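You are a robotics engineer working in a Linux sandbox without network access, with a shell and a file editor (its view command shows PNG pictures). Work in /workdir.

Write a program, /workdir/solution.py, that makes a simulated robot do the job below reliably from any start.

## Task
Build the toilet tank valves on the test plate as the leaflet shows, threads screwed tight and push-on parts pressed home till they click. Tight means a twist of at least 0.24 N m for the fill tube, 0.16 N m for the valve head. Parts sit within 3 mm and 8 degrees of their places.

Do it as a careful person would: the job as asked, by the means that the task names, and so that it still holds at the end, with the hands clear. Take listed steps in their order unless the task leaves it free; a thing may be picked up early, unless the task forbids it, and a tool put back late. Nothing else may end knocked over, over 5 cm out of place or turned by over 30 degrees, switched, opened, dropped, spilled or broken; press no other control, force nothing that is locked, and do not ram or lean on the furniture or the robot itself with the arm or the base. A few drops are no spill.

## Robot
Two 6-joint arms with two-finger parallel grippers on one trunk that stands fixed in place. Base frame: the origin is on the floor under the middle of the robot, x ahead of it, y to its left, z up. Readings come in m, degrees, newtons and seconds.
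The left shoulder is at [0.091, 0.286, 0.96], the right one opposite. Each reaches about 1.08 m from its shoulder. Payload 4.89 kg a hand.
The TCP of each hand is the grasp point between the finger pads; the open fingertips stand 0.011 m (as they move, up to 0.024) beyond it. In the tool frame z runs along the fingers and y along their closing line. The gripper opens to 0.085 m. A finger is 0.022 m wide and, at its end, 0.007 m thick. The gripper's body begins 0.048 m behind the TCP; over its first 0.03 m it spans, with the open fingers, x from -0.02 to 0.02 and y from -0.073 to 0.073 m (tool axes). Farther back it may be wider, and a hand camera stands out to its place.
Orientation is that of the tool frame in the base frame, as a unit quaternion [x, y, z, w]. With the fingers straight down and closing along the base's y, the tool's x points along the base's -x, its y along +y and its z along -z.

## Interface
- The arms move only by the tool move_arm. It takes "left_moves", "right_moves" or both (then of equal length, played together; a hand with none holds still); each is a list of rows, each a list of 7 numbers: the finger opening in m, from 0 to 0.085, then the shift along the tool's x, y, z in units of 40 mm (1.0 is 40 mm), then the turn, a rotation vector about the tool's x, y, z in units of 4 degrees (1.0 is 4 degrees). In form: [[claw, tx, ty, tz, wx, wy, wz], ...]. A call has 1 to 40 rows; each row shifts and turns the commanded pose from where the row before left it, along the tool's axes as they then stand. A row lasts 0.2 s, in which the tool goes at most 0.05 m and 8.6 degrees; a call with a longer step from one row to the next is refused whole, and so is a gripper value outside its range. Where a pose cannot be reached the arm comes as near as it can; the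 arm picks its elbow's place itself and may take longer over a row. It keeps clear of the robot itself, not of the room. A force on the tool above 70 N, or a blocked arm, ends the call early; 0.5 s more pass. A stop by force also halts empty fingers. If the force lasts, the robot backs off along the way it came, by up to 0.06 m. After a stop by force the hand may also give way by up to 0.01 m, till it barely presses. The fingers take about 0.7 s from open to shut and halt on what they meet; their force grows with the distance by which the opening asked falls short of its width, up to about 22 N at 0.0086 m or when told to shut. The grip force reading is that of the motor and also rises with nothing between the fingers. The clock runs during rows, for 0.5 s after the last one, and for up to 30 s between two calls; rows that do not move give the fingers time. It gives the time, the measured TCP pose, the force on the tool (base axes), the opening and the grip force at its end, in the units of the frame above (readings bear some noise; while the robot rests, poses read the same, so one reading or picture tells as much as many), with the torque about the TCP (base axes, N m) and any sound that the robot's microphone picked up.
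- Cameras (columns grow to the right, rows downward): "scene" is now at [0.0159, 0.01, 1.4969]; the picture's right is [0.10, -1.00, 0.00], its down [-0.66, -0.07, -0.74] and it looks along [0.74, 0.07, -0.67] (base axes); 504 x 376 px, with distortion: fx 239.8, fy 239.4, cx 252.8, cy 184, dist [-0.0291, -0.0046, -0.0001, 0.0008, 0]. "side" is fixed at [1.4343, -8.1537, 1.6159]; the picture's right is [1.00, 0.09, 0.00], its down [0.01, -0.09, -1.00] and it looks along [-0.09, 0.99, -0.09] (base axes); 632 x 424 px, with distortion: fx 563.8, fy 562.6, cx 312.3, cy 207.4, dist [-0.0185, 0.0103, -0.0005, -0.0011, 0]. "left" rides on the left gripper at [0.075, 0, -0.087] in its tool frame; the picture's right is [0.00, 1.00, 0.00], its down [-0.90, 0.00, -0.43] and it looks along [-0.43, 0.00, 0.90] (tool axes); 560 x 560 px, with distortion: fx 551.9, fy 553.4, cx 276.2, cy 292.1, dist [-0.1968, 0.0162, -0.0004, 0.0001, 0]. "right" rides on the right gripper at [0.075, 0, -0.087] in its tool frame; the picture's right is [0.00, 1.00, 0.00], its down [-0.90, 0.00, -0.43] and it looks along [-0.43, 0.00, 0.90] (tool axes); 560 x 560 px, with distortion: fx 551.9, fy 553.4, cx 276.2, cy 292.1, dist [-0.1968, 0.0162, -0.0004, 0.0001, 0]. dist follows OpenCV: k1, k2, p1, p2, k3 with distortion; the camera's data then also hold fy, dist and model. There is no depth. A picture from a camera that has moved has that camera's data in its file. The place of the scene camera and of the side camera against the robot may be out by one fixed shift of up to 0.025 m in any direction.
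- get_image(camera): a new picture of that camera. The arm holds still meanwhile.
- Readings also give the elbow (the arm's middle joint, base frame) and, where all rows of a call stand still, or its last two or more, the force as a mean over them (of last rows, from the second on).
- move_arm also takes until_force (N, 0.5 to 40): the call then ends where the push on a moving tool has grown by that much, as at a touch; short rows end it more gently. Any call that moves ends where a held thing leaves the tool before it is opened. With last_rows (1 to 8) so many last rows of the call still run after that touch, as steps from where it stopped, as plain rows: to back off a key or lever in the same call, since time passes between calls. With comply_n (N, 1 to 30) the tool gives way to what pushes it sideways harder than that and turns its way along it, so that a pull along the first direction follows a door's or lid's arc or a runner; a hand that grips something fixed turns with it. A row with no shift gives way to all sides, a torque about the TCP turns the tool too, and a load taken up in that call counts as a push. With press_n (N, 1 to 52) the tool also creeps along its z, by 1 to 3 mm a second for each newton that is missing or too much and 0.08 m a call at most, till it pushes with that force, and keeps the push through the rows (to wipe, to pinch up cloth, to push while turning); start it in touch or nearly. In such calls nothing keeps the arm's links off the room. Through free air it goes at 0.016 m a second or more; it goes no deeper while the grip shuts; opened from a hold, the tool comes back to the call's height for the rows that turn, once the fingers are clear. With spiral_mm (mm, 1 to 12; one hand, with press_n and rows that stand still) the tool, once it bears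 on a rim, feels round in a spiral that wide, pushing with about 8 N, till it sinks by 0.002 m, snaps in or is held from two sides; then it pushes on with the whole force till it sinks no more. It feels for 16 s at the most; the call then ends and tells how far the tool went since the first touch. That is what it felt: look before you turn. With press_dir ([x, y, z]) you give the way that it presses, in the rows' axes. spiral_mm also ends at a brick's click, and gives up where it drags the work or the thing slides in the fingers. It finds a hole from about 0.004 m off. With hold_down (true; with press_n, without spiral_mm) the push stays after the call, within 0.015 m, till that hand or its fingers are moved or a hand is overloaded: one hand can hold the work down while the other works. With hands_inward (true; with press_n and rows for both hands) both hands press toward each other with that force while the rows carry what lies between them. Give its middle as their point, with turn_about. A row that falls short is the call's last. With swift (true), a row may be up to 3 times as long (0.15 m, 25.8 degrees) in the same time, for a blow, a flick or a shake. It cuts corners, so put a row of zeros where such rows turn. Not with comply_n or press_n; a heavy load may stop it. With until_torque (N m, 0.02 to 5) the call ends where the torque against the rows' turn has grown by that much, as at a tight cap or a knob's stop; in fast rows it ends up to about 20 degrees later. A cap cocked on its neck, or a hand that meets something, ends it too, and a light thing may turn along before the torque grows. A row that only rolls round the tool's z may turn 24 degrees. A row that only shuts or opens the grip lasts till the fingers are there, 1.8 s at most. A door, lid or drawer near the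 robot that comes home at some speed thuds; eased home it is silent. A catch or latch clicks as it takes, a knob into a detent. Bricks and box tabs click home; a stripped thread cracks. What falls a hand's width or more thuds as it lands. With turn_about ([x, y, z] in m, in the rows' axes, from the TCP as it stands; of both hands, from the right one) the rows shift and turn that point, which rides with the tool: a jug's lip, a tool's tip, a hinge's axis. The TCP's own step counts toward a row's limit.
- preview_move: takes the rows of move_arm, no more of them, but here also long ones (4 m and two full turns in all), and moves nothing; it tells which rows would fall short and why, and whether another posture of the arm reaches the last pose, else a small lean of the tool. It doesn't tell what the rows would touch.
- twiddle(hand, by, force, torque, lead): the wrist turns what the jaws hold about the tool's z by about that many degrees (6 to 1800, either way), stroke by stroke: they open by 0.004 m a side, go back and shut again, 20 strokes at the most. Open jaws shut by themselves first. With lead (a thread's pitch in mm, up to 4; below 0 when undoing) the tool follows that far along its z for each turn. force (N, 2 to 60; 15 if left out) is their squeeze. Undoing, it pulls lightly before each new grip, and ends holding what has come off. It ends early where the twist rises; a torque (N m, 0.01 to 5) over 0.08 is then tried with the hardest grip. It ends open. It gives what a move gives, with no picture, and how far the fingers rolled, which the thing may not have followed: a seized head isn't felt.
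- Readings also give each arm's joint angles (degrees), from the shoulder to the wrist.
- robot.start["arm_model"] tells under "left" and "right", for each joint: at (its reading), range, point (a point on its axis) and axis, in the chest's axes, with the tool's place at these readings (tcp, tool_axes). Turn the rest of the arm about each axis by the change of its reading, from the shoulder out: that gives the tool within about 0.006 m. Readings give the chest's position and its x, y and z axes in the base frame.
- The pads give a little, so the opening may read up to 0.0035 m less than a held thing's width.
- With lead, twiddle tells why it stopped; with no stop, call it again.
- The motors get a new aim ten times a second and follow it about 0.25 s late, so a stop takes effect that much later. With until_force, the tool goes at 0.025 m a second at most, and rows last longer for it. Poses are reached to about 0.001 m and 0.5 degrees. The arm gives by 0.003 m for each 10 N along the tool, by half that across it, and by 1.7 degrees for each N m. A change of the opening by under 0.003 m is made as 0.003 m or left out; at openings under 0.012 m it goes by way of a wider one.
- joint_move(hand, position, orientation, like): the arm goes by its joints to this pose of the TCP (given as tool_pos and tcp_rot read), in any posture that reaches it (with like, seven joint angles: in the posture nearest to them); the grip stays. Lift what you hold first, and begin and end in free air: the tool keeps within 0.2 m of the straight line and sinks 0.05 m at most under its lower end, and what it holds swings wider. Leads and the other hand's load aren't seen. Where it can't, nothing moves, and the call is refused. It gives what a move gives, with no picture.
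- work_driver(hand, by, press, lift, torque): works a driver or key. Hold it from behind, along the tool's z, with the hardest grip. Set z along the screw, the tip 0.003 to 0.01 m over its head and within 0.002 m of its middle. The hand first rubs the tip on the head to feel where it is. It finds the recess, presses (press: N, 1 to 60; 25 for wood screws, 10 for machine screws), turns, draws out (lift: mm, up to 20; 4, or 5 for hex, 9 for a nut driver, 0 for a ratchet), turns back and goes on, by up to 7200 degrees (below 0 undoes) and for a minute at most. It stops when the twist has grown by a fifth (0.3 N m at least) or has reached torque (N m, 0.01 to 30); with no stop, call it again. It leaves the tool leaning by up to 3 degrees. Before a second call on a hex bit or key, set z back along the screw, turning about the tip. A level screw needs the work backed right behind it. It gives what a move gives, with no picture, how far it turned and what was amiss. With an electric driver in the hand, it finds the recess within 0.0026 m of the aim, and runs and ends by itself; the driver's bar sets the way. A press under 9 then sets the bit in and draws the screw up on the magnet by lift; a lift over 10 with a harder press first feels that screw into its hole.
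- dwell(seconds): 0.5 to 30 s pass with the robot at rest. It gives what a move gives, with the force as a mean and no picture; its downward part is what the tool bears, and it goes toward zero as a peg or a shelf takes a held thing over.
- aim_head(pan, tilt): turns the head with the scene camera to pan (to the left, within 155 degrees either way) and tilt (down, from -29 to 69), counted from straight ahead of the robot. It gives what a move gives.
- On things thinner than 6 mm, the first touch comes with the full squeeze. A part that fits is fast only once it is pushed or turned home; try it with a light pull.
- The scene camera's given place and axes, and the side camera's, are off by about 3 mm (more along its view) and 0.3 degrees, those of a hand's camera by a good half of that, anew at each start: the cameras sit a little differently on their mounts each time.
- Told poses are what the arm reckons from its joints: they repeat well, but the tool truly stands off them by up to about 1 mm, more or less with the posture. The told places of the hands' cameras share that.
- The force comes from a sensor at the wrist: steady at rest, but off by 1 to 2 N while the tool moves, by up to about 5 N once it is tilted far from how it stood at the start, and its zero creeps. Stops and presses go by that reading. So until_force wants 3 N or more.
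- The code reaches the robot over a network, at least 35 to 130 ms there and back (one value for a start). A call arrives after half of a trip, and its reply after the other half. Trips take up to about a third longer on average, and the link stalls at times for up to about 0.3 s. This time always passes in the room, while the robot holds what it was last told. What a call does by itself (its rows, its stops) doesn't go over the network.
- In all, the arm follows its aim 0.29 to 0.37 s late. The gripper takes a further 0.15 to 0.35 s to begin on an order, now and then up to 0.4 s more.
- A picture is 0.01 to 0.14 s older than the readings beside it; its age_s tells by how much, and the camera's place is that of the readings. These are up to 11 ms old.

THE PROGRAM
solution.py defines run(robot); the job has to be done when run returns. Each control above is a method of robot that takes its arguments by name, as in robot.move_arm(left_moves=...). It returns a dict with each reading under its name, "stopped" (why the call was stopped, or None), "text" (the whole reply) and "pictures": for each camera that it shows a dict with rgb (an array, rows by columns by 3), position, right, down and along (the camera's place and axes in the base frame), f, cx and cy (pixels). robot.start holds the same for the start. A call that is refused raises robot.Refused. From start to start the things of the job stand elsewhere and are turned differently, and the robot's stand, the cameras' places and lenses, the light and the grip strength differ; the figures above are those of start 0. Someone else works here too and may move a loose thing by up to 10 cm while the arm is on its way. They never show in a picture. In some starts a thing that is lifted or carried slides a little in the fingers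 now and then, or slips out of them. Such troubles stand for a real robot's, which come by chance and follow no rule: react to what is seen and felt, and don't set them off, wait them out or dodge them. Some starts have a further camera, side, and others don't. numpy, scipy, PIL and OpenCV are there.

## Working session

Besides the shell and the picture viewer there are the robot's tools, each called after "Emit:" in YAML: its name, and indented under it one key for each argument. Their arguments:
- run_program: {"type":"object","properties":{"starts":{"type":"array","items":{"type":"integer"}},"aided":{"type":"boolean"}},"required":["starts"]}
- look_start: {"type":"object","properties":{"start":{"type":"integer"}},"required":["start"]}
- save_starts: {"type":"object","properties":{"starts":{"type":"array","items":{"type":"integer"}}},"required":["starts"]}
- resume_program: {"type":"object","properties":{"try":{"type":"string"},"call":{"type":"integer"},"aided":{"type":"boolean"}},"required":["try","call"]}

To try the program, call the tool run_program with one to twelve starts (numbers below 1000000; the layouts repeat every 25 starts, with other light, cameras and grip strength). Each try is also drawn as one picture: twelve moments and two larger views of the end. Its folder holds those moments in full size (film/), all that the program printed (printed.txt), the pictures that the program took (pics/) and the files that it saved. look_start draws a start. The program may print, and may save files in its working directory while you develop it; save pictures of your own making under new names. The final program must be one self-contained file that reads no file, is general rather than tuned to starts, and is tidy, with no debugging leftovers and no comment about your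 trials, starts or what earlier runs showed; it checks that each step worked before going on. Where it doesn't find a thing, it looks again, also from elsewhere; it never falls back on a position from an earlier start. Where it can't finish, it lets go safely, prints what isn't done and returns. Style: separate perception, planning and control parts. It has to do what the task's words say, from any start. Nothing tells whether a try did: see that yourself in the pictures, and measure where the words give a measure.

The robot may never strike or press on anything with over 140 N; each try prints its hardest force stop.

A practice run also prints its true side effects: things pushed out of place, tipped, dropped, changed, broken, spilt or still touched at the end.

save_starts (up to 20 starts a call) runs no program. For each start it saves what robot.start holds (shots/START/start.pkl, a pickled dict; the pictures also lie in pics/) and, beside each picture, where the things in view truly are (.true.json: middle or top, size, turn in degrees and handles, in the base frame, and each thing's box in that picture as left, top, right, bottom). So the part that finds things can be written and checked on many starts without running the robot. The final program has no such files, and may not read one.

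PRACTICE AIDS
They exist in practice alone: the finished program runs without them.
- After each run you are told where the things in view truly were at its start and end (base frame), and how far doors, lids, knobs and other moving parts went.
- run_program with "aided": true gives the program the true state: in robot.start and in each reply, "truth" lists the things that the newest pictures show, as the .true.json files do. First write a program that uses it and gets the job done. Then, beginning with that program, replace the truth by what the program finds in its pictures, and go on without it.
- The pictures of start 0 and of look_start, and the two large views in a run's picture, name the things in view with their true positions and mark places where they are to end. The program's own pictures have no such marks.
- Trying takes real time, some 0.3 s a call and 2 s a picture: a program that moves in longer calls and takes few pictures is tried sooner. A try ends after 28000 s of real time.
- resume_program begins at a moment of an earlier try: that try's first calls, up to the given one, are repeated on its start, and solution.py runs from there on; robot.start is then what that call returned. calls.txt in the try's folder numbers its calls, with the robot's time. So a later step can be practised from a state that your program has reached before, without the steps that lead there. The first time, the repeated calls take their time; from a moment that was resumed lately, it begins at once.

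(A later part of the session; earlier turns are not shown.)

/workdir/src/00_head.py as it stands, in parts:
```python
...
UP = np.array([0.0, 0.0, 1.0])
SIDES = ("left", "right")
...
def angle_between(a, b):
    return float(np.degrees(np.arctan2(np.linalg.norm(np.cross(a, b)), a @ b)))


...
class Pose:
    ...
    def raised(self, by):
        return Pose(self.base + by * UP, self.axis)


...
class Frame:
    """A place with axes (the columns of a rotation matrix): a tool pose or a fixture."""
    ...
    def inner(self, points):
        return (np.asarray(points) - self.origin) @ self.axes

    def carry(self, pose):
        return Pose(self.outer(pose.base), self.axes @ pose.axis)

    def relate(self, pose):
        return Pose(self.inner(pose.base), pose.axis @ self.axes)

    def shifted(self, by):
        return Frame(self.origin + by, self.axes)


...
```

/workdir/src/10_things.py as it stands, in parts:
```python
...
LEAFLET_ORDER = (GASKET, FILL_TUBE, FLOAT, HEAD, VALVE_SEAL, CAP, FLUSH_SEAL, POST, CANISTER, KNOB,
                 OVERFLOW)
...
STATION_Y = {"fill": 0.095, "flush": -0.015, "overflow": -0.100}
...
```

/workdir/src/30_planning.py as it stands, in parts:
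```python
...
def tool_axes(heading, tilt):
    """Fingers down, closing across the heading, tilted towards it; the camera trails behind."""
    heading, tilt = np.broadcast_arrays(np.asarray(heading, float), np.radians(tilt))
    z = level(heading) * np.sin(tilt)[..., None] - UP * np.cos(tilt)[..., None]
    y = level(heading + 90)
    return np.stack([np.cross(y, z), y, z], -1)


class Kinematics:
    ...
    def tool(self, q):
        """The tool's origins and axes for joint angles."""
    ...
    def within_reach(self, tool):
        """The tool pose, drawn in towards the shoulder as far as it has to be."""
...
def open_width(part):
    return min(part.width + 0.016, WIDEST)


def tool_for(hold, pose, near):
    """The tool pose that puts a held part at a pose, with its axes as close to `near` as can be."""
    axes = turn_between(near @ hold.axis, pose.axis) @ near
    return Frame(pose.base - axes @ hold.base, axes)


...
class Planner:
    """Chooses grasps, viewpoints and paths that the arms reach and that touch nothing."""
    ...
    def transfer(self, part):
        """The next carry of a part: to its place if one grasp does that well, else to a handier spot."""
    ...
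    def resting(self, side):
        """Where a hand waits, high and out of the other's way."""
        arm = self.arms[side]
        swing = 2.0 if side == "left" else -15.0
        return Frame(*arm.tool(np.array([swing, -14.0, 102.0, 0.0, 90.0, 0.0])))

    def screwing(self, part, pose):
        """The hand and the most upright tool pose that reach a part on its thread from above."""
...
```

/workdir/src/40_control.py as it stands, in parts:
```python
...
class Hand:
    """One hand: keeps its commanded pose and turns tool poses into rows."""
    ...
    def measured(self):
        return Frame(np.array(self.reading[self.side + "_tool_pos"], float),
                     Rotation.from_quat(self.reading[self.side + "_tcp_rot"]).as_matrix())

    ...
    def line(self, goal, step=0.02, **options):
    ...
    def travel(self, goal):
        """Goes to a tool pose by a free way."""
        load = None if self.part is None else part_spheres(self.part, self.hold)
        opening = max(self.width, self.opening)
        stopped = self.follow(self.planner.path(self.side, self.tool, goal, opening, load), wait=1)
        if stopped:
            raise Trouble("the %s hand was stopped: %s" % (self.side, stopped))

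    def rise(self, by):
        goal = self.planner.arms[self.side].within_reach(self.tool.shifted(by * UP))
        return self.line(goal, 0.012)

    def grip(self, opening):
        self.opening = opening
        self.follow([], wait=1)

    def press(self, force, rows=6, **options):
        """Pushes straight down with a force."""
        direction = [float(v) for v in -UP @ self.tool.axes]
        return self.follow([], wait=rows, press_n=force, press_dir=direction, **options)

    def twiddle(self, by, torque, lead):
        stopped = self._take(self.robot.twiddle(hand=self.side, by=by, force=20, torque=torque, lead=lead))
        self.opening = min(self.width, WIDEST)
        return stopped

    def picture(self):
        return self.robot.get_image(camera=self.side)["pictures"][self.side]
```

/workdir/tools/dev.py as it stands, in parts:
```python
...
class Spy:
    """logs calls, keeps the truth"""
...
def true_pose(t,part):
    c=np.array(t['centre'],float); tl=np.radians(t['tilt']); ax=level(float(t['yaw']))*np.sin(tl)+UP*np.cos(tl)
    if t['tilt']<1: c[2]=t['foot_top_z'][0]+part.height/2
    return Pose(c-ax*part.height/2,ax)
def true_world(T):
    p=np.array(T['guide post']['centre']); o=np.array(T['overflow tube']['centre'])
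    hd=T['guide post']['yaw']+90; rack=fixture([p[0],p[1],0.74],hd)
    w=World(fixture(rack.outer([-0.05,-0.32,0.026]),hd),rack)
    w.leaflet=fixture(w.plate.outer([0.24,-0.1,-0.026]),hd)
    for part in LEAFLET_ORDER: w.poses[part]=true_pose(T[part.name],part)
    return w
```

```bash
cd /workdir; cat > tools/aided1.py <<'E'
def run(robot):
    robot=Spy(robot); P=Planner(robot.start); H={s:Hand(robot,s,P) for s in SIDES}
    robot.get_image(camera='scene')
    H['right'].travel(Frame(np.array([0.65,-0.15,1.1]),tool_axes(0,0))); H['right'].picture()
    w=P.world=true_world(robot.truth); w.leaflet=None
    def tell(h,part,tag):
        robot.tag=tag+' '+part.name; h.picture(); t=robot.now.get(part.name)
        if t:
            p=true_pose(t,part); rel=h.measured.relate(p)
            print('   TRUTH',tag,part.name,'base',np.round(w.plate.inner(p.base)-[0,STATION_Y[part.station],0],4),'tilt',t['tilt'],'yaw',t['yaw'],'slip',None if h.hold is None else (np.round(rel.base-h.hold.base,4),round(angle_between(rel.axis,h.hold.axis),1)))
    for part in LEAFLET_ORDER:
      for k in range(3):
        tr=P.transfer(part); h=H[tr.side]; o=H['left' if tr.side=='right' else 'right']
        print('==',part.name,tr.side,tr.grasp,tr.final)
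        if np.linalg.norm(o.tool.origin-P.resting(o.side).origin)>0.01: o.travel(P.resting(o.side))
        hold=tr.grasp.hold(part); a=tool_for(hold,w.poses[part],tr.take_axes)
        h.opening=open_width(part); h.travel(P.arms[h.side].within_reach(a.shifted(UP*0.08))); tell(h,part,'hover')
        h.line(a.shifted(0.025*UP)); h.line(a,0.005,until_force=8); h.grip(part.width-0.005 if part.soft else 0.0)
        h.part,h.hold=part,hold; del w.poses[part]; h.rise(0.03); tell(h,part,'lifted')
        b=tool_for(hold,tr.goal,tr.put_axes)
        if not tr.final:
            h.travel(b.shifted(0.02*UP)); h.line(b.shifted(-0.004*UP),0.003,until_force=4); h.grip(open_width(part)); h.part=h.hold=None; w.poses[part]=tr.goal; h.rise(0.06); tell(h,part,'relayed'); 
            w.poses[part]=true_pose(robot.truth[part.name],part); continue
        h.travel(b.shifted((part.entry-part.home+0.008)*UP)); tell(h,part,'over')
        h.line(b.shifted(-0.01*UP),0.004,until_force=4); print('   height',w.plate.inner(h.measured.carry(hold).base)[2]); tell(h,part,'touch')
        if part.push:
            for f in (8,14,20,28):
                h.press(f); print('   height',w.plate.inner(h.measured.carry(hold).base)[2])
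                if h.clicked: break
            tell(h,part,'pressed')
        h.grip(open_width(part)); h.part=h.hold=None; w.poses[part]=tr.goal; w.fitted.append(part)
        h.rise(0.05); tell(h,part,'released')
        if part.twist:
            w.poses[part]=tr.goal.raised(0.006); sd,tool=P.screwing(part,w.poses[part]); g=H[sd]
            if g is not h: h.travel(P.resting(h.side))
            g.opening=open_width(part); g.travel(tool); print(g.reading[sd+'_joint angles'])
            for i in range(4):
                if g.twiddle(720,part.twist,2): break
            g.rise(0.05); tell(g,part,'screwed'); w.poses[part]=tr.goal
        break
    for h in H.values(): h.travel(P.resting(h.side))
    robot.get_image(camera='scene')
E
cat src/00_head.py src/10_things.py src/30_planning.py src/40_control.py tools/dev.py tools/aided1.py > solution.py
```

```text
(no output)
```

Emit:
run_program:
  starts: [0]
  aided: true

```text
start 0: the program ran to its end; ended at 545 s after 195 calls; force stops 0; side effects: none; picture: runs/011_start0/film.png
truly, at the start (base frame, m): shank gasket middle [0.69, -0.226, 0.745], turned -102.0 degrees; float cup middle [1.028, 0.078, 0.764], turned -172.0 degrees; valve seal middle [0.768, 0.26, 0.746], turned -27.0 degrees; flush seal middle [0.762, -0.331, 0.745], turned -142.0 degrees; flush canister middle [0.694, -0.071, 0.782], turned -165.0 degrees; fill tube middle [0.698, 0.077, 0.756], turned 96.0 degrees; valve head middle [0.782, 0.364, 0.753], turned 69.0 degrees; valve cap middle [1.011, 0.235, 0.751], turned -167.0 degrees; guide post middle [0.92, 0.25, 0.81], turned -90.0 degrees; stop knob middle [0.772, -0.055, 0.749], turned 127.0 degrees; overflow tube middle [0.92, 0.18, 0.808], turned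 -90.0 degrees
truly, at the end (base frame, m): float cup middle [0.871, 0.026, 0.812], turned 178.0 degrees; flush seal middle [0.869, -0.085, 0.777], turned -118.0 degrees; flush canister middle [0.87, -0.085, 0.825], turned -170.0 degrees; fill tube middle [0.87, 0.025, 0.843], turned 151.0 degrees; valve head middle [0.87, 0.025, 0.912], turned 50.0 degrees; valve cap middle [0.87, 0.025, 0.928], turned -139.0 degrees; guide post middle [0.87, -0.085, 0.835], turned -96.0 degrees; stop knob middle [0.87, -0.085, 0.895], turned 121.0 degrees; overflow tube middle [0.87, -0.17, 0.832], turned -128.0 degrees
== overflow tube left Grasp(tilt=30, height=0.105, across=0.0, depth=0.012, cost=0.5) True
  #173 502s r 26  [0.4702, -0.3908, 1.144] F [-0.5, -0.4, 0.9] Tz 0.0 w 0.0444 0.0  
  #174 508s l 23  [0.9148, 0.1797, 0.9442] F [-0.3, 0.4, 1.3] Tz -0.07 w 0.0433 0.1  
   TRUTH hover overflow tube base [ 0.05   0.35  -0.018] tilt 0 yaw -90.0 slip None
  #176 509s l 3  [0.9159, 0.1798, 0.8898] F [0.5, -0.1, 1.3] Tz -0.03 w 0.0433 0.1  
  #177 511s l 6 {'until_force': 8} [0.9136, 0.1806, 0.8628] F [-0.1, 0.2, 1.0] Tz -0.03 w 0.0433 0.1  
  #178 513s l 1  [0.9135, 0.1808, 0.8628] F [0.0, 0.3, 1.9] Tz -0.03 w 0.0272 21.4  
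  #179 514s l 3  [0.9133, 0.1806, 0.8927] F [-0.5, -0.3, 0.4] Tz -0.04 w 0.0272 21.8  
   TRUTH lifted overflow tube base [0.05  0.35  0.012] tilt 0 yaw -90.0 slip (array([-0.0006,  0.0006, -0.0003]), 0.3)
  #181 523s l 36  [0.8656, -0.1656, 0.9117] F [-0.4, -0.8, 1.2] Tz 0.04 w 0.0272 21.6  
   TRUTH over overflow tube base [0.    0.    0.031] tilt 0 yaw -126.0 slip (array([-0.0007,  0.0001, -0.0002]), 0.3)
  #183 525s l 9 {'until_force': 4} [0.8656, -0.1665, 0.8881] F [0.4, -0.3, 2.1] Tz -0.01 w 0.0272 21.6 stopped in row 9 (left hand): the force on the tool changed by as much as was asked; the commanded pose now lies on the  
   height 0.006839350541425704
   TRUTH touch overflow tube base [ 0.    -0.001  0.007] tilt 0 yaw -126.0 slip (array([-0.0006,  0.    ,  0.0002]), 0.3)
  #185 527s l 6 {'press_n': 8} [0.8652, -0.1662, 0.888] F [-0.2, 0.2, 7.3] Tz -0.02 w 0.0272 21.6  
   height 0.006777791662456956
  #186 529s l 6 {'press_n': 14} [0.8651, -0.1661, 0.8879] F [-0.6, 0.3, 13.2] Tz -0.01 w 0.0272 21.5  
   height 0.006697741039689675
  #187 531s l 6 {'press_n': 20} [0.8653, -0.1655, 0.8868] F [-3.1, 3.1, 18.7] Tz 0.04 w 0.0272 22.0  ['heard: snap']
   height 0.005629388415510417
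  #188 533s l 6 {'press_n': 28} [0.8661, -0.166, 0.8762] F [-1.7, 0.4, 18.2] Tz 0.06 w 0.0272 22.0  
   height -0.004951846455116593
   TRUTH pressed overflow tube base [0.    0.    0.006] tilt 0 yaw -128.0 slip (array([-0.0039, -0.0001, -0.0104]), 0.8)
  #190 535s l 1  [0.866, -0.1661, 0.8754] F [0.1, -0.6, 1.5] Tz 0.0 w 0.0433 0.0  
  #191 537s l 5  [0.866, -0.166, 0.9145] F [-0.4, -0.5, 0.8] Tz -0.01 w 0.0433 0.1  
   TRUTH released overflow tube base [0.    0.    0.006] tilt 0 yaw -128.0 slip None
  #193 544s l 31  [0.4449, 0.2714, 1.1455] F [-0.4, 0.0, 0.0] Tz -0.02 w 0.0433 0.2  
  #194 545s r 2  [0.47, -0.3908, 1.1443] F [-0.5, -0.2, 0.9] Tz -0.01 w 0.0444 0.1
```

```bash
cd /workdir; wc -l src/*.py tools/*.py; cut -c1-260 runs/011_start0/printed.txt | head -150
```

```text
   92 src/00_head.py
   90 src/10_things.py
  427 src/30_planning.py
   94 src/40_control.py
   42 tools/aided1.py
   38 tools/base.py
   38 tools/dev.py
   85 tools/exp.py
    5 tools/fl.py
   26 tools/geo.py
   14 tools/mont.py
   26 tools/plantest.py
  977 total
  #2 2s r 5  [0.6503, -0.1499, 1.1002] F [-0.1, -0.3, 0.1] Tz -0.02 w 0.0853 0.1  
== shank gasket left Grasp(tilt=4, height=np.float64(0.002183613442692428), across=np.float64(0.0012000000000000001), depth=0.0, cost=0.13333333333333333) True
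  #4 6s r 13  [0.4702, -0.3914, 1.1439] F [0.2, 0.1, 0.1] Tz 0.0 w 0.0853 0.1  
  #5 12s l 30  [0.69, -0.2257, 0.8446] F [-0.1, 0.5, 0.7] Tz 0.01 w 0.0573 0.1  
   TRUTH hover shank gasket base [-0.18  -0.251 -0.026] tilt 0 yaw -102.0 slip None
  #7 14s l 3  [0.6899, -0.2257, 0.7896] F [-0.2, 0.5, 0.3] Tz -0.01 w 0.0573 0.0  
  #8 16s l 6 {'until_force': 8} [0.69, -0.2254, 0.7643] F [-0.2, 0.5, 0.4] Tz 0.0 w 0.0573 0.1  
  #9 17s l 1  [0.69, -0.2254, 0.7646] F [-0.4, 0.3, 0.1] Tz 0.0 w 0.0388 6.5  
  #10 19s l 3  [0.6901, -0.2257, 0.7945] F [0.1, 0.1, 0.0] Tz -0.02 w 0.0388 6.7  
   TRUTH lifted shank gasket base [-0.18  -0.251  0.004] tilt 0 yaw -101.0 slip (array([ 0.0002, -0.0003, -0.0001]), 0.2)
  #12 24s l 21  [0.8696, 0.0254, 0.8286] F [-0.4, 0.8, 0.2] Tz 0.01 w 0.0388 6.7  
   TRUTH over shank gasket base [0.    0.    0.038] tilt 0 yaw -83.0 slip (array([-0.0002, -0.0001,  0.    ]), 0.3)
  #14 27s l 13 {'until_force': 4} [0.8695, 0.0255, 0.7905] F [-0.1, 0.2, 1.2] Tz -0.01 w 0.0412 11.6 stopped in row 13 (left hand): the force on the tool changed by as much as was asked; the commanded pose now lies on the 
   height -0.00010435781770234964
   TRUTH touch shank gasket base [0. 0. 0.] tilt 0 yaw -83.0 slip (array([-0.0003, -0.0002, -0.0001]), 0.2)
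  #16 28s l 1  [0.8695, 0.0256, 0.7904] F [-0.2, 0.2, 0.1] Tz -0.01 w 0.0568 0.1  
  #17 30s l 5  [0.8692, 0.0254, 0.8409] F [-0.3, 0.1, -0.4] Tz 0.0 w 0.0568 0.0  
   TRUTH released shank gasket base [0. 0. 0.] tilt 0 yaw -83.0 slip None
== fill tube left Grasp(tilt=np.int64(30), height=0.1, across=0.0, depth=0.006, cost=np.float64(0.5)) True
  #19 38s l 31  [0.6921, 0.124, 0.8434] F [0.1, -1.7, 2.4] Tz -0.04 w 0.0435 0.0  
   TRUTH hover fill tube base [-0.1649 -0.0151 -0.0076] tilt 92 yaw 96.0 slip None
  #21 39s l 3  [0.6919, 0.1238, 0.7884] F [0.3, -1.6, 2.2] Tz -0.07 w 0.0435 0.1  
  #22 41s l 6 {'until_force': 8} [0.6922, 0.124, 0.7627] F [0.2, -2.0, 2.3] Tz -0.06 w 0.0435 0.1  
  #23 43s l 1  [0.6921, 0.124, 0.7628] F [-0.1, -2.0, 2.3] Tz -0.04 w 0.0267 21.5  
  #24 44s l 3  [0.6918, 0.1238, 0.7927] F [-0.2, -1.9, 1.3] Tz 0.0 w 0.0267 21.8  
   TRUTH lifted fill tube base [-0.1567 -0.0135  0.0214] tilt 92 yaw 104.0 slip (array([-0.0007, -0.0094, -0.0015]), 7.9)
  #26 53s l 39  [0.861, 0.027, 0.9194] F [0.1, -0.3, 0.9] Tz -0.03 w 0.0267 21.9  
   TRUTH over fill tube base [ 0.    -0.001  0.039] tilt 0 yaw 162.0 slip (array([-0.0006, -0.0007, -0.0007]), 0.4)
  #28 55s l 10 {'until_force': 4} [0.8612, 0.0278, 0.8962] F [0.6, 0.5, 1.9] Tz -0.02 w 0.0267 21.8 stopped in row 8 (left hand): the force on the tool changed by as much as was asked; the commanded pose now lies on the  
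   height 0.014875474494785768
   TRUTH touch fill tube base [0.    0.    0.016] tilt 0 yaw 162.0 slip (array([-0.0003, -0.0008, -0.0011]), 0.5)
  #30 57s l 1  [0.8612, 0.0278, 0.8962] F [0.4, 0.3, 1.1] Tz -0.06 w 0.0435 0.0  
  #31 59s l 5  [0.8612, 0.0271, 0.9459] F [0.1, -0.1, 0.8] Tz -0.04 w 0.0435 0.1  
   TRUTH released fill tube base [0.    0.    0.016] tilt 0 yaw 162.0 slip None
  #33 62s l 13  [0.87, 0.0244, 0.9009] F [-0.4, 0.3, 0.3] Tz 0.01 w 0.0435 0.1  
[17.4, 71.9, 0.0, 10.6, 82.2, 89.8, -8.4]
  #34 117s l 0 {'by': 720, 'force': 20, 'torque': 0.32, 'lead': 2} [0.8686, 0.0264, 0.8973] F [-0.2, -0.2, -0.2] Tz 0.0 w 0.0405 0.1  ['fingers rolled: 720.0', 'strokes: 6']
  #35 156s l 0 {'by': 720, 'force': 20, 'torque': 0.32, 'lead': 2} [0.8703, 0.0252, 0.896] F [-0.4, 0.4, 0.1] Tz 0.0 w 0.0405 0.1 the twist at the wrist rose to the torque asked for ['fingers rolled: 366.0', 'strokes: 5']
  #36 158s l 5  [0.8595, 0.029, 0.9462] F [-0.6, 0.2, 0.1] Tz -0.02 w 0.0405 0.2  
   TRUTH screwed fill tube base [0.   0.   0.01] tilt 0 yaw 155.0 slip None
== float cup left Grasp(tilt=45, height=0.036, across=0.0, depth=0.012, cost=0.75) True
  #38 161s l 13  [1.0231, 0.0799, 0.8615] F [-0.1, 0.0, 2.2] Tz -0.04 w 0.0724 0.0  
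   TRUTH hover float cup base [ 0.158  0.053 -0.026] tilt 0 yaw -172.0 slip None
  #40 163s l 3  [1.0228, 0.0798, 0.8058] F [0.6, -0.7, 2.2] Tz -0.01 w 0.0724 0.0  
  #41 165s l 6 {'until_force': 8} [1.0229, 0.08, 0.7816] F [0.1, -0.4, 1.6] Tz -0.01 w 0.0724 0.1  
  #42 167s l 1  [1.0229, 0.08, 0.7816] F [0.0, -0.6, 2.0] Tz 0.0 w 0.0575 21.9  
  #43 168s l 3  [1.0231, 0.0799, 0.8116] F [0.2, -0.7, 0.6] Tz -0.02 w 0.0575 21.6  
   TRUTH lifted float cup base [0.158 0.054 0.004] tilt 0 yaw -172.0 slip (array([ 0.0003,  0.0003, -0.0002]), 0.3)
  #45 174s l 21  [0.8653, 0.0274, 0.9618] F [0.8, -0.6, 1.6] Tz -0.04 w 0.0575 21.8  
   TRUTH over float cup base [0.    0.001 0.154] tilt 0 yaw -177.0 slip (array([ 0.0005,  0.0004, -0.0001]), 0.4)
  #47 182s l 36 {'until_force': 4} [0.8655, 0.0274, 0.8301] F [0.8, -0.8, 2.7] Tz 0.01 w 0.0575 21.5 stopped in row 36 (left hand): the force on the tool changed by as much as was asked; the commanded pose now lies on the 
   height 0.02258830085511443
   TRUTH touch float cup base [0.001 0.001 0.022] tilt 0 yaw -177.0 slip (array([0.0002, 0.0006, 0.0006]), 0.4)
  #49 183s l 1  [0.8655, 0.0275, 0.8301] F [0.6, -0.7, 2.3] Tz 0.0 w 0.0728 0.0  
  #50 185s l 5  [0.8648, 0.0269, 0.8796] F [0.2, -0.2, 1.5] Tz -0.05 w 0.0728 0.1  
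   TRUTH released float cup base [0.001 0.001 0.022] tilt 0 yaw -177.0 slip None
== valve head left Grasp(tilt=8, height=np.float64(0.0026968886682565626), across=np.float64(0.0024000000000000002), depth=0.0, cost=0.26666666666666666) True
  #52 191s l 27  [0.7812, 0.3635, 0.8451] F [0.2, -0.1, 0.6] Tz 0.0 w 0.0608 0.1  
   TRUTH hover valve head base [-0.088  0.339 -0.026] tilt 0 yaw 69.0 slip None
  #54 193s l 3  [0.781, 0.3632, 0.7903] F [0.2, 0.2, 0.6] Tz -0.02 w 0.0608 0.0  
  #55 195s l 6 {'until_force': 8} [0.7811, 0.3636, 0.7653] F [-0.4, 0.3, 0.3] Tz -0.01 w 0.0608 0.0  
  #56 197s l 1  [0.781, 0.3636, 0.7653] F [-0.5, 0.6, 0.6] Tz -0.01 w 0.044 22.0  
  #57 198s l 3  [0.7808, 0.3634, 0.7949] F [-0.2, -0.2, -0.5] Tz -0.02 w 0.044 21.5  
   TRUTH lifted valve head base [-0.088  0.338  0.004] tilt 0 yaw 69.0 slip (array([-0.0004, -0.0005,  0.0002]), 0.1)
  #59 205s l 29  [0.8677, 0.0239, 0.9434] F [-0.7, 0.3, 0.6] Tz -0.01 w 0.044 22.0  
   TRUTH over valve head base [-0.001 -0.002  0.152] tilt 0 yaw 45.0 slip (array([-0.0007, -0.0006,  0.0007]), 0.4)
  #61 207s l 8 {'until_force': 4} [0.8686, 0.0255, 0.9304] F [3.3, -0.1, 1.1] Tz 0.0 w 0.044 21.5 stopped in row 6 (left hand): the force on the tool changed by as much as was asked; the commanded pose now lies on the  
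   height 0.13962948900327665
   TRUTH touch valve head base [0.    0.    0.139] tilt 0 yaw 45.0 slip (array([-0.0005, -0.0003,  0.0007]), 0.6)
  #63 208s l 1  [0.8679, 0.0245, 0.9304] F [0.3, 0.2, 0.2] Tz -0.03 w 0.0601 0.2  
  #64 210s l 5  [0.8684, 0.0247, 0.9806] F [-0.1, 0.4, 0.3] Tz -0.02 w 0.0601 0.0  
   TRUTH released valve head base [0.    0.    0.139] tilt 0 yaw 45.0 slip None
  #66 212s l 6  [0.8687, 0.0245, 0.9304] F [-0.4, 0.5, 0.5] Tz 0.0 w 0.0601 0.2  
[17.3, 69.4, 0.0, 11.6, 82.2, 89.3, -8.7]
  #67 270s l 0 {'by': 720, 'force': 20, 'torque': 0.21, 'lead': 2} [0.8706, 0.0252, 0.9277] F [-0.4, 0.2, 0.3] Tz 0.02 w 0.0664 0.1  ['fingers rolled: 720.0', 'strokes: 6']
  #68 310s l 0 {'by': 720, 'force': 20, 'torque': 0.21, 'lead': 2} [0.8694, 0.0255, 0.9255] F [-0.2, -0.2, -0.1] Tz 0.0 w 0.0659 0.1 the twist at the wrist rose to the torque asked for ['fingers rolled: 341.0', 'strokes: 5']
  #69 312s l 5  [0.856, 0.0292, 0.976] F [-0.1, 0.2, 0.1] Tz -0.01 w 0.0659 0.1  
   TRUTH screwed valve head base [0.    0.    0.133] tilt 0 yaw 50.0 slip None
== valve seal left Grasp(tilt=8, height=np.float64(0.006696888668256563), across=np.float64(0.0024000000000000002), depth=0.0, cost=0.26666666666666666) True
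  #71 316s l 16  [0.7673, 0.26, 0.8516] F [-0.8, -0.1, 0.4] Tz -0.01 w 0.04 0.1  
   TRUTH hover valve seal base [-0.102  0.235 -0.026] tilt 0 yaw -27.0 slip None
  #73 318s l 3  [0.7673, 0.2598, 0.7966] F [0.1, 0.2, 0.8] Tz -0.01 w 0.04 0.0  
  #74 320s l 6 {'until_force': 8} [0.7668, 0.2597, 0.7711] F [-0.3, 0.0, 0.4] Tz 0.0 w 0.04 0.0  
  #75 321s l 1  [0.7667, 0.2596, 0.7711] F [-0.2, 0.1, 0.0] Tz -0.01 w 0.0237 7.7  
  #76 322s l 3  [0.7667, 0.2595, 0.8008] F [0.2, 0.2, 0.4] Tz -0.04 w 0.0237 7.8  
   TRUTH lifted valve seal base [-0.1021  0.234   0.004 ] tilt 1 yaw -27.0 slip (array([-0.0002, -0.0004,  0.    ]), 1.2)
  #78 328s l 24  [0.8689, 0.0252, 0.9646] F [-0.1, 0.2, 0.6] Tz -0.01 w 0.0237 7.7  
   TRUTH over valve seal base [-1.10e-03  1.00e-04  1.68e-01] tilt 1 yaw -45.0 slip (array([ 0.0008, -0.    , -0.0003]), 1.0)
  #80 330s l 6 {'until_force': 4} [0.8689, 0.0251, 0.9521] F [-0.1, 0.2, 1.6] Tz -0.03 w 0.0237 7.6 stopped in row 5 (left hand): the force on the tool changed by as much as was asked; the commanded pose now lies on the  
   height 0.15527347116952195
   TRUTH touch valve seal base [-1.10e-03  1.00e-04  1.55e-01] tilt 1 yaw -45.0 slip (array([0.0009, 0.0001, 0.0001]), 1.0)
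  #82 332s l 1  [0.8689, 0.0251, 0.9521] F [-0.1, 0.3, 0.7] Tz -0.02 w 0.0396 0.2  
  #83 333s l 5  [0.8688, 0.0252, 1.002] F [-0.2, 0.3, 0.0] Tz -0.02 w 0.0396 0.1  
   TRUTH released valve seal base [-0.001  0.     0.155] tilt 0 yaw -45.0 slip None
== valve cap left Grasp(tilt=20, height=np.float64(0.003210100716628343), across=np.float64(0.006), depth=0.0, cost=0.6666666666666666) True
  #85 337s l 15  [1.0103, 0.2357, 0.8468] F [0.0, -0.1, 0.8] Tz -0.03 w 0.0629 0.1  
   TRUTH hover valve cap base [ 0.141  0.21  -0.026] tilt 0 yaw -167.0 slip None
  #87 339s l 3  [1.0101, 0.2367, 0.7916] F [0.0, -0.4, 1.0] Tz 0.01 w 0.0629 0.0  
  #88 341s l 6 {'until_force': 8} [1.0106, 0.236, 0.767] F [0.0, -0.3, 1.0] Tz -0.01 w 0.0629 0.1  
  #89 343s l 1  [1.0107, 0.2363, 0.7672] F [-0.1, -0.4, 1.1] Tz 0.0 w 0.0468 21.5  
  #90 344s l 3  [1.0109, 0.2362, 0.7968] F [0.0, -0.2, 0.3] Tz -0.03 w 0.0468 21.6  
   TRUTH lifted valve cap base [0.142 0.211 0.004] tilt 0 yaw -166.0 slip (array([0.0012, 0.0005, 0.0008]), 0.3)
  #92 350s l 23  [0.8674, 0.0256, 0.9676] F [-0.2, 0.2, 1.0] Tz -0.04 w 0.0468 21.4  
   TRUTH over valve cap base [-0.002  0.     0.174] tilt 0 yaw -142.0 slip (array([ 0.0016, -0.0005,  0.0015]), 0.2)
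  #94 352s l 9 {'until_force': 4} [0.8687, 0.0255, 0.9444] F [1.1, -0.2, 2.1] Tz -0.05 w 0.0468 22.1 stopped in row 8 (left hand): the force on the tool changed by as much as was asked; the commanded pose now lies on the  
   height 0.1527975376401507
   TRUTH touch valve cap base [-0.001  0.     0.151] tilt 0 yaw -142.0 slip (array([ 0.0019, -0.0005,  0.0012]), 0.2)
  #96 355s l 6 {'press_n': 8} [0.8688, 0.0255, 0.9442] F [0.3, 0.2, 7.5] Tz -0.04 w 0.0468 21.5  
   height 0.15260472454752227
  #97 356s l 6 {'press_n': 14} [0.8688, 0.0256, 0.9435] F [3.8, -2.3, 13.5] Tz -0.08 w 0.0468 21.9  ['heard: snap']
   height 0.15192085656120702
  #98 358s l 6 {'press_n': 20} [0.8685, 0.0255, 0.9425] F [2.5, -1.8, 18.5] Tz -0.11 w 0.0463 21.2  
   height 0.15092542636838846
  #99 360s l 6 {'press_n': 28} [0.8681, 0.0256, 0.9327] F [1.1, 0.0, 19.3] Tz -0.05 w 0.0461 20.6  
   height 0.14112508889983544
   TRUTH pressed valve cap base [0.   0.   0.15] tilt 0 yaw -139.0 slip (array([-0.003 , -0.0001, -0.0083]), 0.9)
  #101 363s l 1  [0.8681, 0.0256, 0.9328] F [-0.1, -0.2, 0.9] Tz 0.0 w 0.062 0.1  
  #102 365s l 5  [0.8685, 0.0256, 0.9706] F [-0.1, -0.3, 0.7] Tz -0.01 w 0.062 0.1  
   TRUTH released valve cap base [0.   0.   0.15] tilt 0 yaw -139.0 slip None
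== flush seal right Grasp(tilt=0, height=np.float64(0.0055), across=np.float64(0.0), depth=0.0, cost=0.0) True
  #104 370s l 24  [0.4446, 0.271, 1.1465] F [0.1, -0.4, 0.3] Tz 0.0 w 0.062 0.1  
  #105 375s r 18  [0.7623, -0.3302, 0.8456] F [-0.2, -0.6, 0.3] Tz 0.0 w 0.0741 0.0  
   TRUTH hover flush seal base [-0.108 -0.246 -0.026] tilt 0 yaw -142.0 slip None
  #107 376s r 3  [0.763, -0.3301, 0.7909] F [-0.2, -0.2, 0.4] Tz 0.01 w 0.0741 0.0  
  #108 378s r 6 {'until_force': 8} [0.7632, -0.3302, 0.7659] F [0.2, -0.7, 0.1] Tz 0.01 w 0.0741 0.1  
  #109 380s r 1  [0.7629, -0.3301, 0.7666] F [-0.4, -0.5, 2.4] Tz 0.01 w 0.056 5.2  
  #110 381s r 3  [0.7625, -0.33, 0.7954] F [-0.5, -0.5, 0.6] Tz 0.01 w 0.056 5.0  
   TRUTH lifted flush seal base [-0.108 -0.245  0.003] tilt 0 yaw -142.0 slip (array([ 0.0007, -0.0001,  0.0016]), 0.3)
  #112 386s r 19  [0.8698, -0.0852, 0.818] F [-0.5, -0.3, 0.4] Tz 0.01 w 0.056 5.1  
   TRUTH over flush seal base [-0.002   0.0001  0.026 ] tilt 1 yaw -118.0 slip (array([0.0014, 0.0007, 0.0012]), 1.2)
  #114 388s r 9 {'until_force': 4} [0.8699, -0.085, 0.7976] F [-0.4, -0.2, 1.1] Tz 0.0 w 0.0601 12.9 stopped in row 8 (right hand): the force on the tool changed by as much as was asked; the commanded pose now lies on the 
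   height 0.00677020551535934
   TRUTH touch flush seal base [-0.001  0.     0.006] tilt 0 yaw -118.0 slip (array([0.0007, 0.0003, 0.0008]), 0.3)
  #116 390s r 1  [0.8699, -0.085, 0.7977] F [0.0, -0.3, 0.6] Tz 0.01 w 0.0741 0.1  
  #117 392s r 5  [0.8694, -0.0851, 0.8472] F [0.0, 0.1, 0.1] Tz -0.01 w 0.0741 0.1  
   TRUTH released flush seal base [-0.001  0.     0.006] tilt 0 yaw -118.0 slip None
== guide post left Grasp(tilt=20, height=0.095, across=0.0, depth=0.012, cost=0.3333333333333333) True
  #119 399s r 29  [0.468, -0.3915, 1.1418] F [-0.2, -0.4, 0.8] Tz 0.0 w 0.0741 0.1  
  #120 404s l 22  [0.9157, 0.2503, 0.9336] F [-0.5, 0.1, 1.1] Tz -0.03 w 0.03 0.1  
   TRUTH hover guide post base [ 0.05   0.335 -0.018] tilt 0 yaw -90.0 slip None
  #122 405s l 3  [0.9159, 0.2501, 0.8797] F [-0.2, 0.1, 0.8] Tz -0.01 w 0.03 0.1  
  #123 407s l 6 {'until_force': 8} [0.9157, 0.25, 0.8545] F [0.0, 0.3, 0.9] Tz -0.02 w 0.03 0.0  
  #124 409s l 1  [0.9157, 0.25, 0.8545] F [0.0, -0.1, 0.9] Tz 0.0 w 0.0144 21.9  
  #125 410s l 3  [0.9157, 0.25, 0.8845] F [0.2, -0.2, 0.3] Tz -0.03 w 0.0144 21.8  
   TRUTH lifted guide post base [0.05  0.335 0.012] tilt 0 yaw -90.0 slip (array([-0.0002,  0.0002, -0.0001]), 0.2)
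  #127 418s l 35  [0.8657, -0.0847, 0.9007] F [-0.4, 0.3, 0.6] Tz -0.01 w 0.0144 21.7  
   TRUTH over guide post base [0.    0.    0.028] tilt 0 yaw -96.0 slip (array([-0.0001, -0.0001,  0.0001]), 0.1)
  #129 420s l 9 {'until_force': 4} [0.8656, -0.0848, 0.8798] F [0.0, -0.1, 1.8] Tz 0.0 w 0.0144 22.2 stopped in row 8 (left hand): the force on the tool changed by as much as was asked; the commanded pose now lies on the  
   height 0.007163414783869837
   TRUTH touch guide post base [0.    0.    0.007] tilt 0 yaw -96.0 slip (array([-0.0002,  0.    ,  0.0002]), 0.1)
```

```bash
cd /workdir; cat src/00_head.py src/10_things.py
```

```text
"""Builds the toilet tank valves on the test plate, in the order of the leaflet.

The file has five parts: the things (sizes of the parts and fixtures), perception
(finding them in the hand cameras' pictures), planning (grasps and paths), control
(moves and skills of a hand) and the job itself.
Lengths are in m, angles in degrees, places in the robot's base frame.
"""
from dataclasses import dataclass, field, replace

import cv2
import numpy as np
from scipy.spatial.transform import Rotation

UP = np.array([0.0, 0.0, 1.0])
SIDES = ("left", "right")


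class Trouble(Exception):
    """A step did not go as planned; the message says how."""


def unit(v):
    return v / np.maximum(np.linalg.norm(v, axis=-1, keepdims=True), 1e-12)


def level(heading):
    """Horizontal unit vector(s) of a heading."""
    a = np.radians(heading)
    return np.stack([np.cos(a), np.sin(a), np.zeros_like(a)], -1)


def heading_of(v):
    return np.degrees(np.arctan2(v[..., 1], v[..., 0]))


def rotation(vector):
    return Rotation.from_rotvec(vector).as_matrix()


def turn_between(a, b):
    """The smallest rotation that takes direction a to direction b."""
    normal = np.cross(a, b)
    return rotation(unit(normal) * np.arctan2(np.linalg.norm(normal), a @ b))


def angle_between(a, b):
    return float(np.degrees(np.arctan2(np.linalg.norm(np.cross(a, b)), a @ b)))


@dataclass
class Pose:
    """Where a round part is: the middle of its underside, and its axis."""
    base: np.ndarray
    axis: np.ndarray = field(default_factory=UP.copy)

    @property
    def upright(self):
        return self.axis[2] > 0.9

    def at(self, height):
        return self.base + height * self.axis

    def raised(self, by):
        return Pose(self.base + by * UP, self.axis)


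@dataclass
class Frame:
    """A place with axes (the columns of a rotation matrix): a tool pose or a fixture."""
    origin: np.ndarray
    axes: np.ndarray

    def outer(self, points):
        return self.origin + np.asarray(points) @ self.axes.T

    def inner(self, points):
        return (np.asarray(points) - self.origin) @ self.axes

    def carry(self, pose):
        return Pose(self.outer(pose.base), self.axes @ pose.axis)

    def relate(self, pose):
        return Pose(self.inner(pose.base), pose.axis @ self.axes)

    def shifted(self, by):
        return Frame(self.origin + by, self.axes)


def fixture(origin, heading):
    return Frame(np.array(origin, float), rotation(np.radians(heading) * UP))


# ======================================================================================
# The things
# ======================================================================================

@dataclass(frozen=True)
class Part:
    """A round part, and how it is fitted. Heights of the fit count from the plate's top."""
    name: str
    shape: tuple            # sections from the underside up: (radius, from height, to height)
    width: float            # diameter where the fingers take it
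    band: tuple             # heights between which they take it
    station: str
    entry: float            # height of its underside where it first meets its seat
    home: float             # height of its underside when it is fitted
    sunk: float = 0.0       # how much of it is then out of the fingers' reach
    soft: bool = False
    push: float = 0.0       # most force (N) to make it click; 0 if it is just laid in
    twist: float = 0.0      # torque (N m) to screw it tight with; 0 if it has no thread

    @property
    def height(self):
        return self.shape[-1][2]

    @property
    def radius(self):
        return max(section[0] for section in self.shape)


GASKET = Part("shank gasket", ((0.0205, 0, 0.010),), 0.041, (0, 0.010), "fill", 0.030, 0.0, soft=True)
FILL_TUBE = Part("fill tube", ((0.018, 0, 0.012), (0.014, 0.012, 0.123), (0.0105, 0.123, 0.135)),
                 0.028, (0.075, 0.100), "fill", 0.030, 0.010, twist=0.32)
FLOAT = Part("float cup", ((0.028, 0, 0.048),), 0.056, (0.030, 0.036), "fill", 0.145, 0.022)
HEAD = Part("valve head", ((0.022, 0, 0.016), (0.019, 0.016, 0.026)), 0.044, (0.001, 0.016), "fill",
            0.145, 0.133, twist=0.21)
VALVE_SEAL = Part("valve seal", ((0.012, 0, 0.012),), 0.024, (0, 0.012), "fill", 0.159, 0.155,
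                  sunk=0.004, soft=True)
CAP = Part("valve cap", ((0.023, 0, 0.023),), 0.046, (0.001, 0.018), "fill", 0.167, 0.150, push=30)
FLUSH_SEAL = Part("flush seal", ((0.029, 0, 0.010),), 0.058, (0, 0.010), "flush", 0.020, 0.006,
                  sunk=0.004, soft=True)
POST = Part("guide post", ((0.0115, 0, 0.015), (0.007, 0.015, 0.113), (0.005, 0.113, 0.125)),
            0.014, (0.075, 0.095), "flush", 0.020, 0.006, push=30)
CANISTER = Part("flush canister", ((0.0275, 0, 0.085),), 0.055, (0.060, 0.070), "flush", 0.131, 0.016)
KNOB = Part("stop knob", ((0.014, 0, 0.018),), 0.028, (0.001, 0.014), "flush", 0.131, 0.119, push=30)
OVERFLOW = Part("overflow tube", ((0.0135, 0, 0.120),), 0.027, (0.085, 0.105), "overflow", 0.022, 0.007,
                push=30)
LEAFLET_ORDER = (GASKET, FILL_TUBE, FLOAT, HEAD, VALVE_SEAL, CAP, FLUSH_SEAL, POST, CANISTER, KNOB,
                 OVERFLOW)

# The plate's frame lies in the middle of its top; x points away from its labels, y towards "fill".
PLATE_HALF = (0.053, 0.143)
PLATE_HEIGHT = 0.026
FLANGE_HALF = (0.038, 0.162)
STATION_Y = {"fill": 0.095, "flush": -0.015, "overflow": -0.100}
STATION_SHAPE = {"fill": ((0.0105, 0, 0.030),),
                 "flush": ((0.036, 0, 0.010), (0.005, 0.010, 0.020)),
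                 "overflow": ((0.0175, 0, 0.007), (0.0105, 0.007, 0.022))}
# The bench that the plate is screwed to, in the plate's frame, and how far an arm may go beside it.
BENCH_X = (-0.25, 0.52)
BENCH_Y = (-0.65, 0.65)
WALL_Y = 0.715
# The rack's frame lies under the guide post, on the bench; its pegs stand along y.
RACK_HALF = (0.030, 0.105)
RACK_HEIGHT = 0.008
PEG_Y = (-0.070, 0.0, 0.070)
PEG_SHAPE = ((0.011, RACK_HEIGHT, RACK_HEIGHT + 0.010),)
# The leaflet's frame lies in the middle of its lower edge; it leans back along x.
LEAFLET_SIZE = (0.370, 0.290)
LEAFLET_LEAN = 23.0


@dataclass
class World:
    """What is known of the bench."""
    plate: Frame
    rack: Frame = None
    leaflet: Frame = None
    poses: dict = field(default_factory=dict)       # part -> Pose, for all that are not in a hand
    fitted: list = field(default_factory=list)

    @property
    def bench_z(self):
        return self.plate.origin[2] - PLATE_HEIGHT

    def station(self, name, height=0.0):
        return Pose(self.plate.outer([0, STATION_Y[name], height]))

    def place_of(self, part):
        return self.station(part.station, part.home)
```

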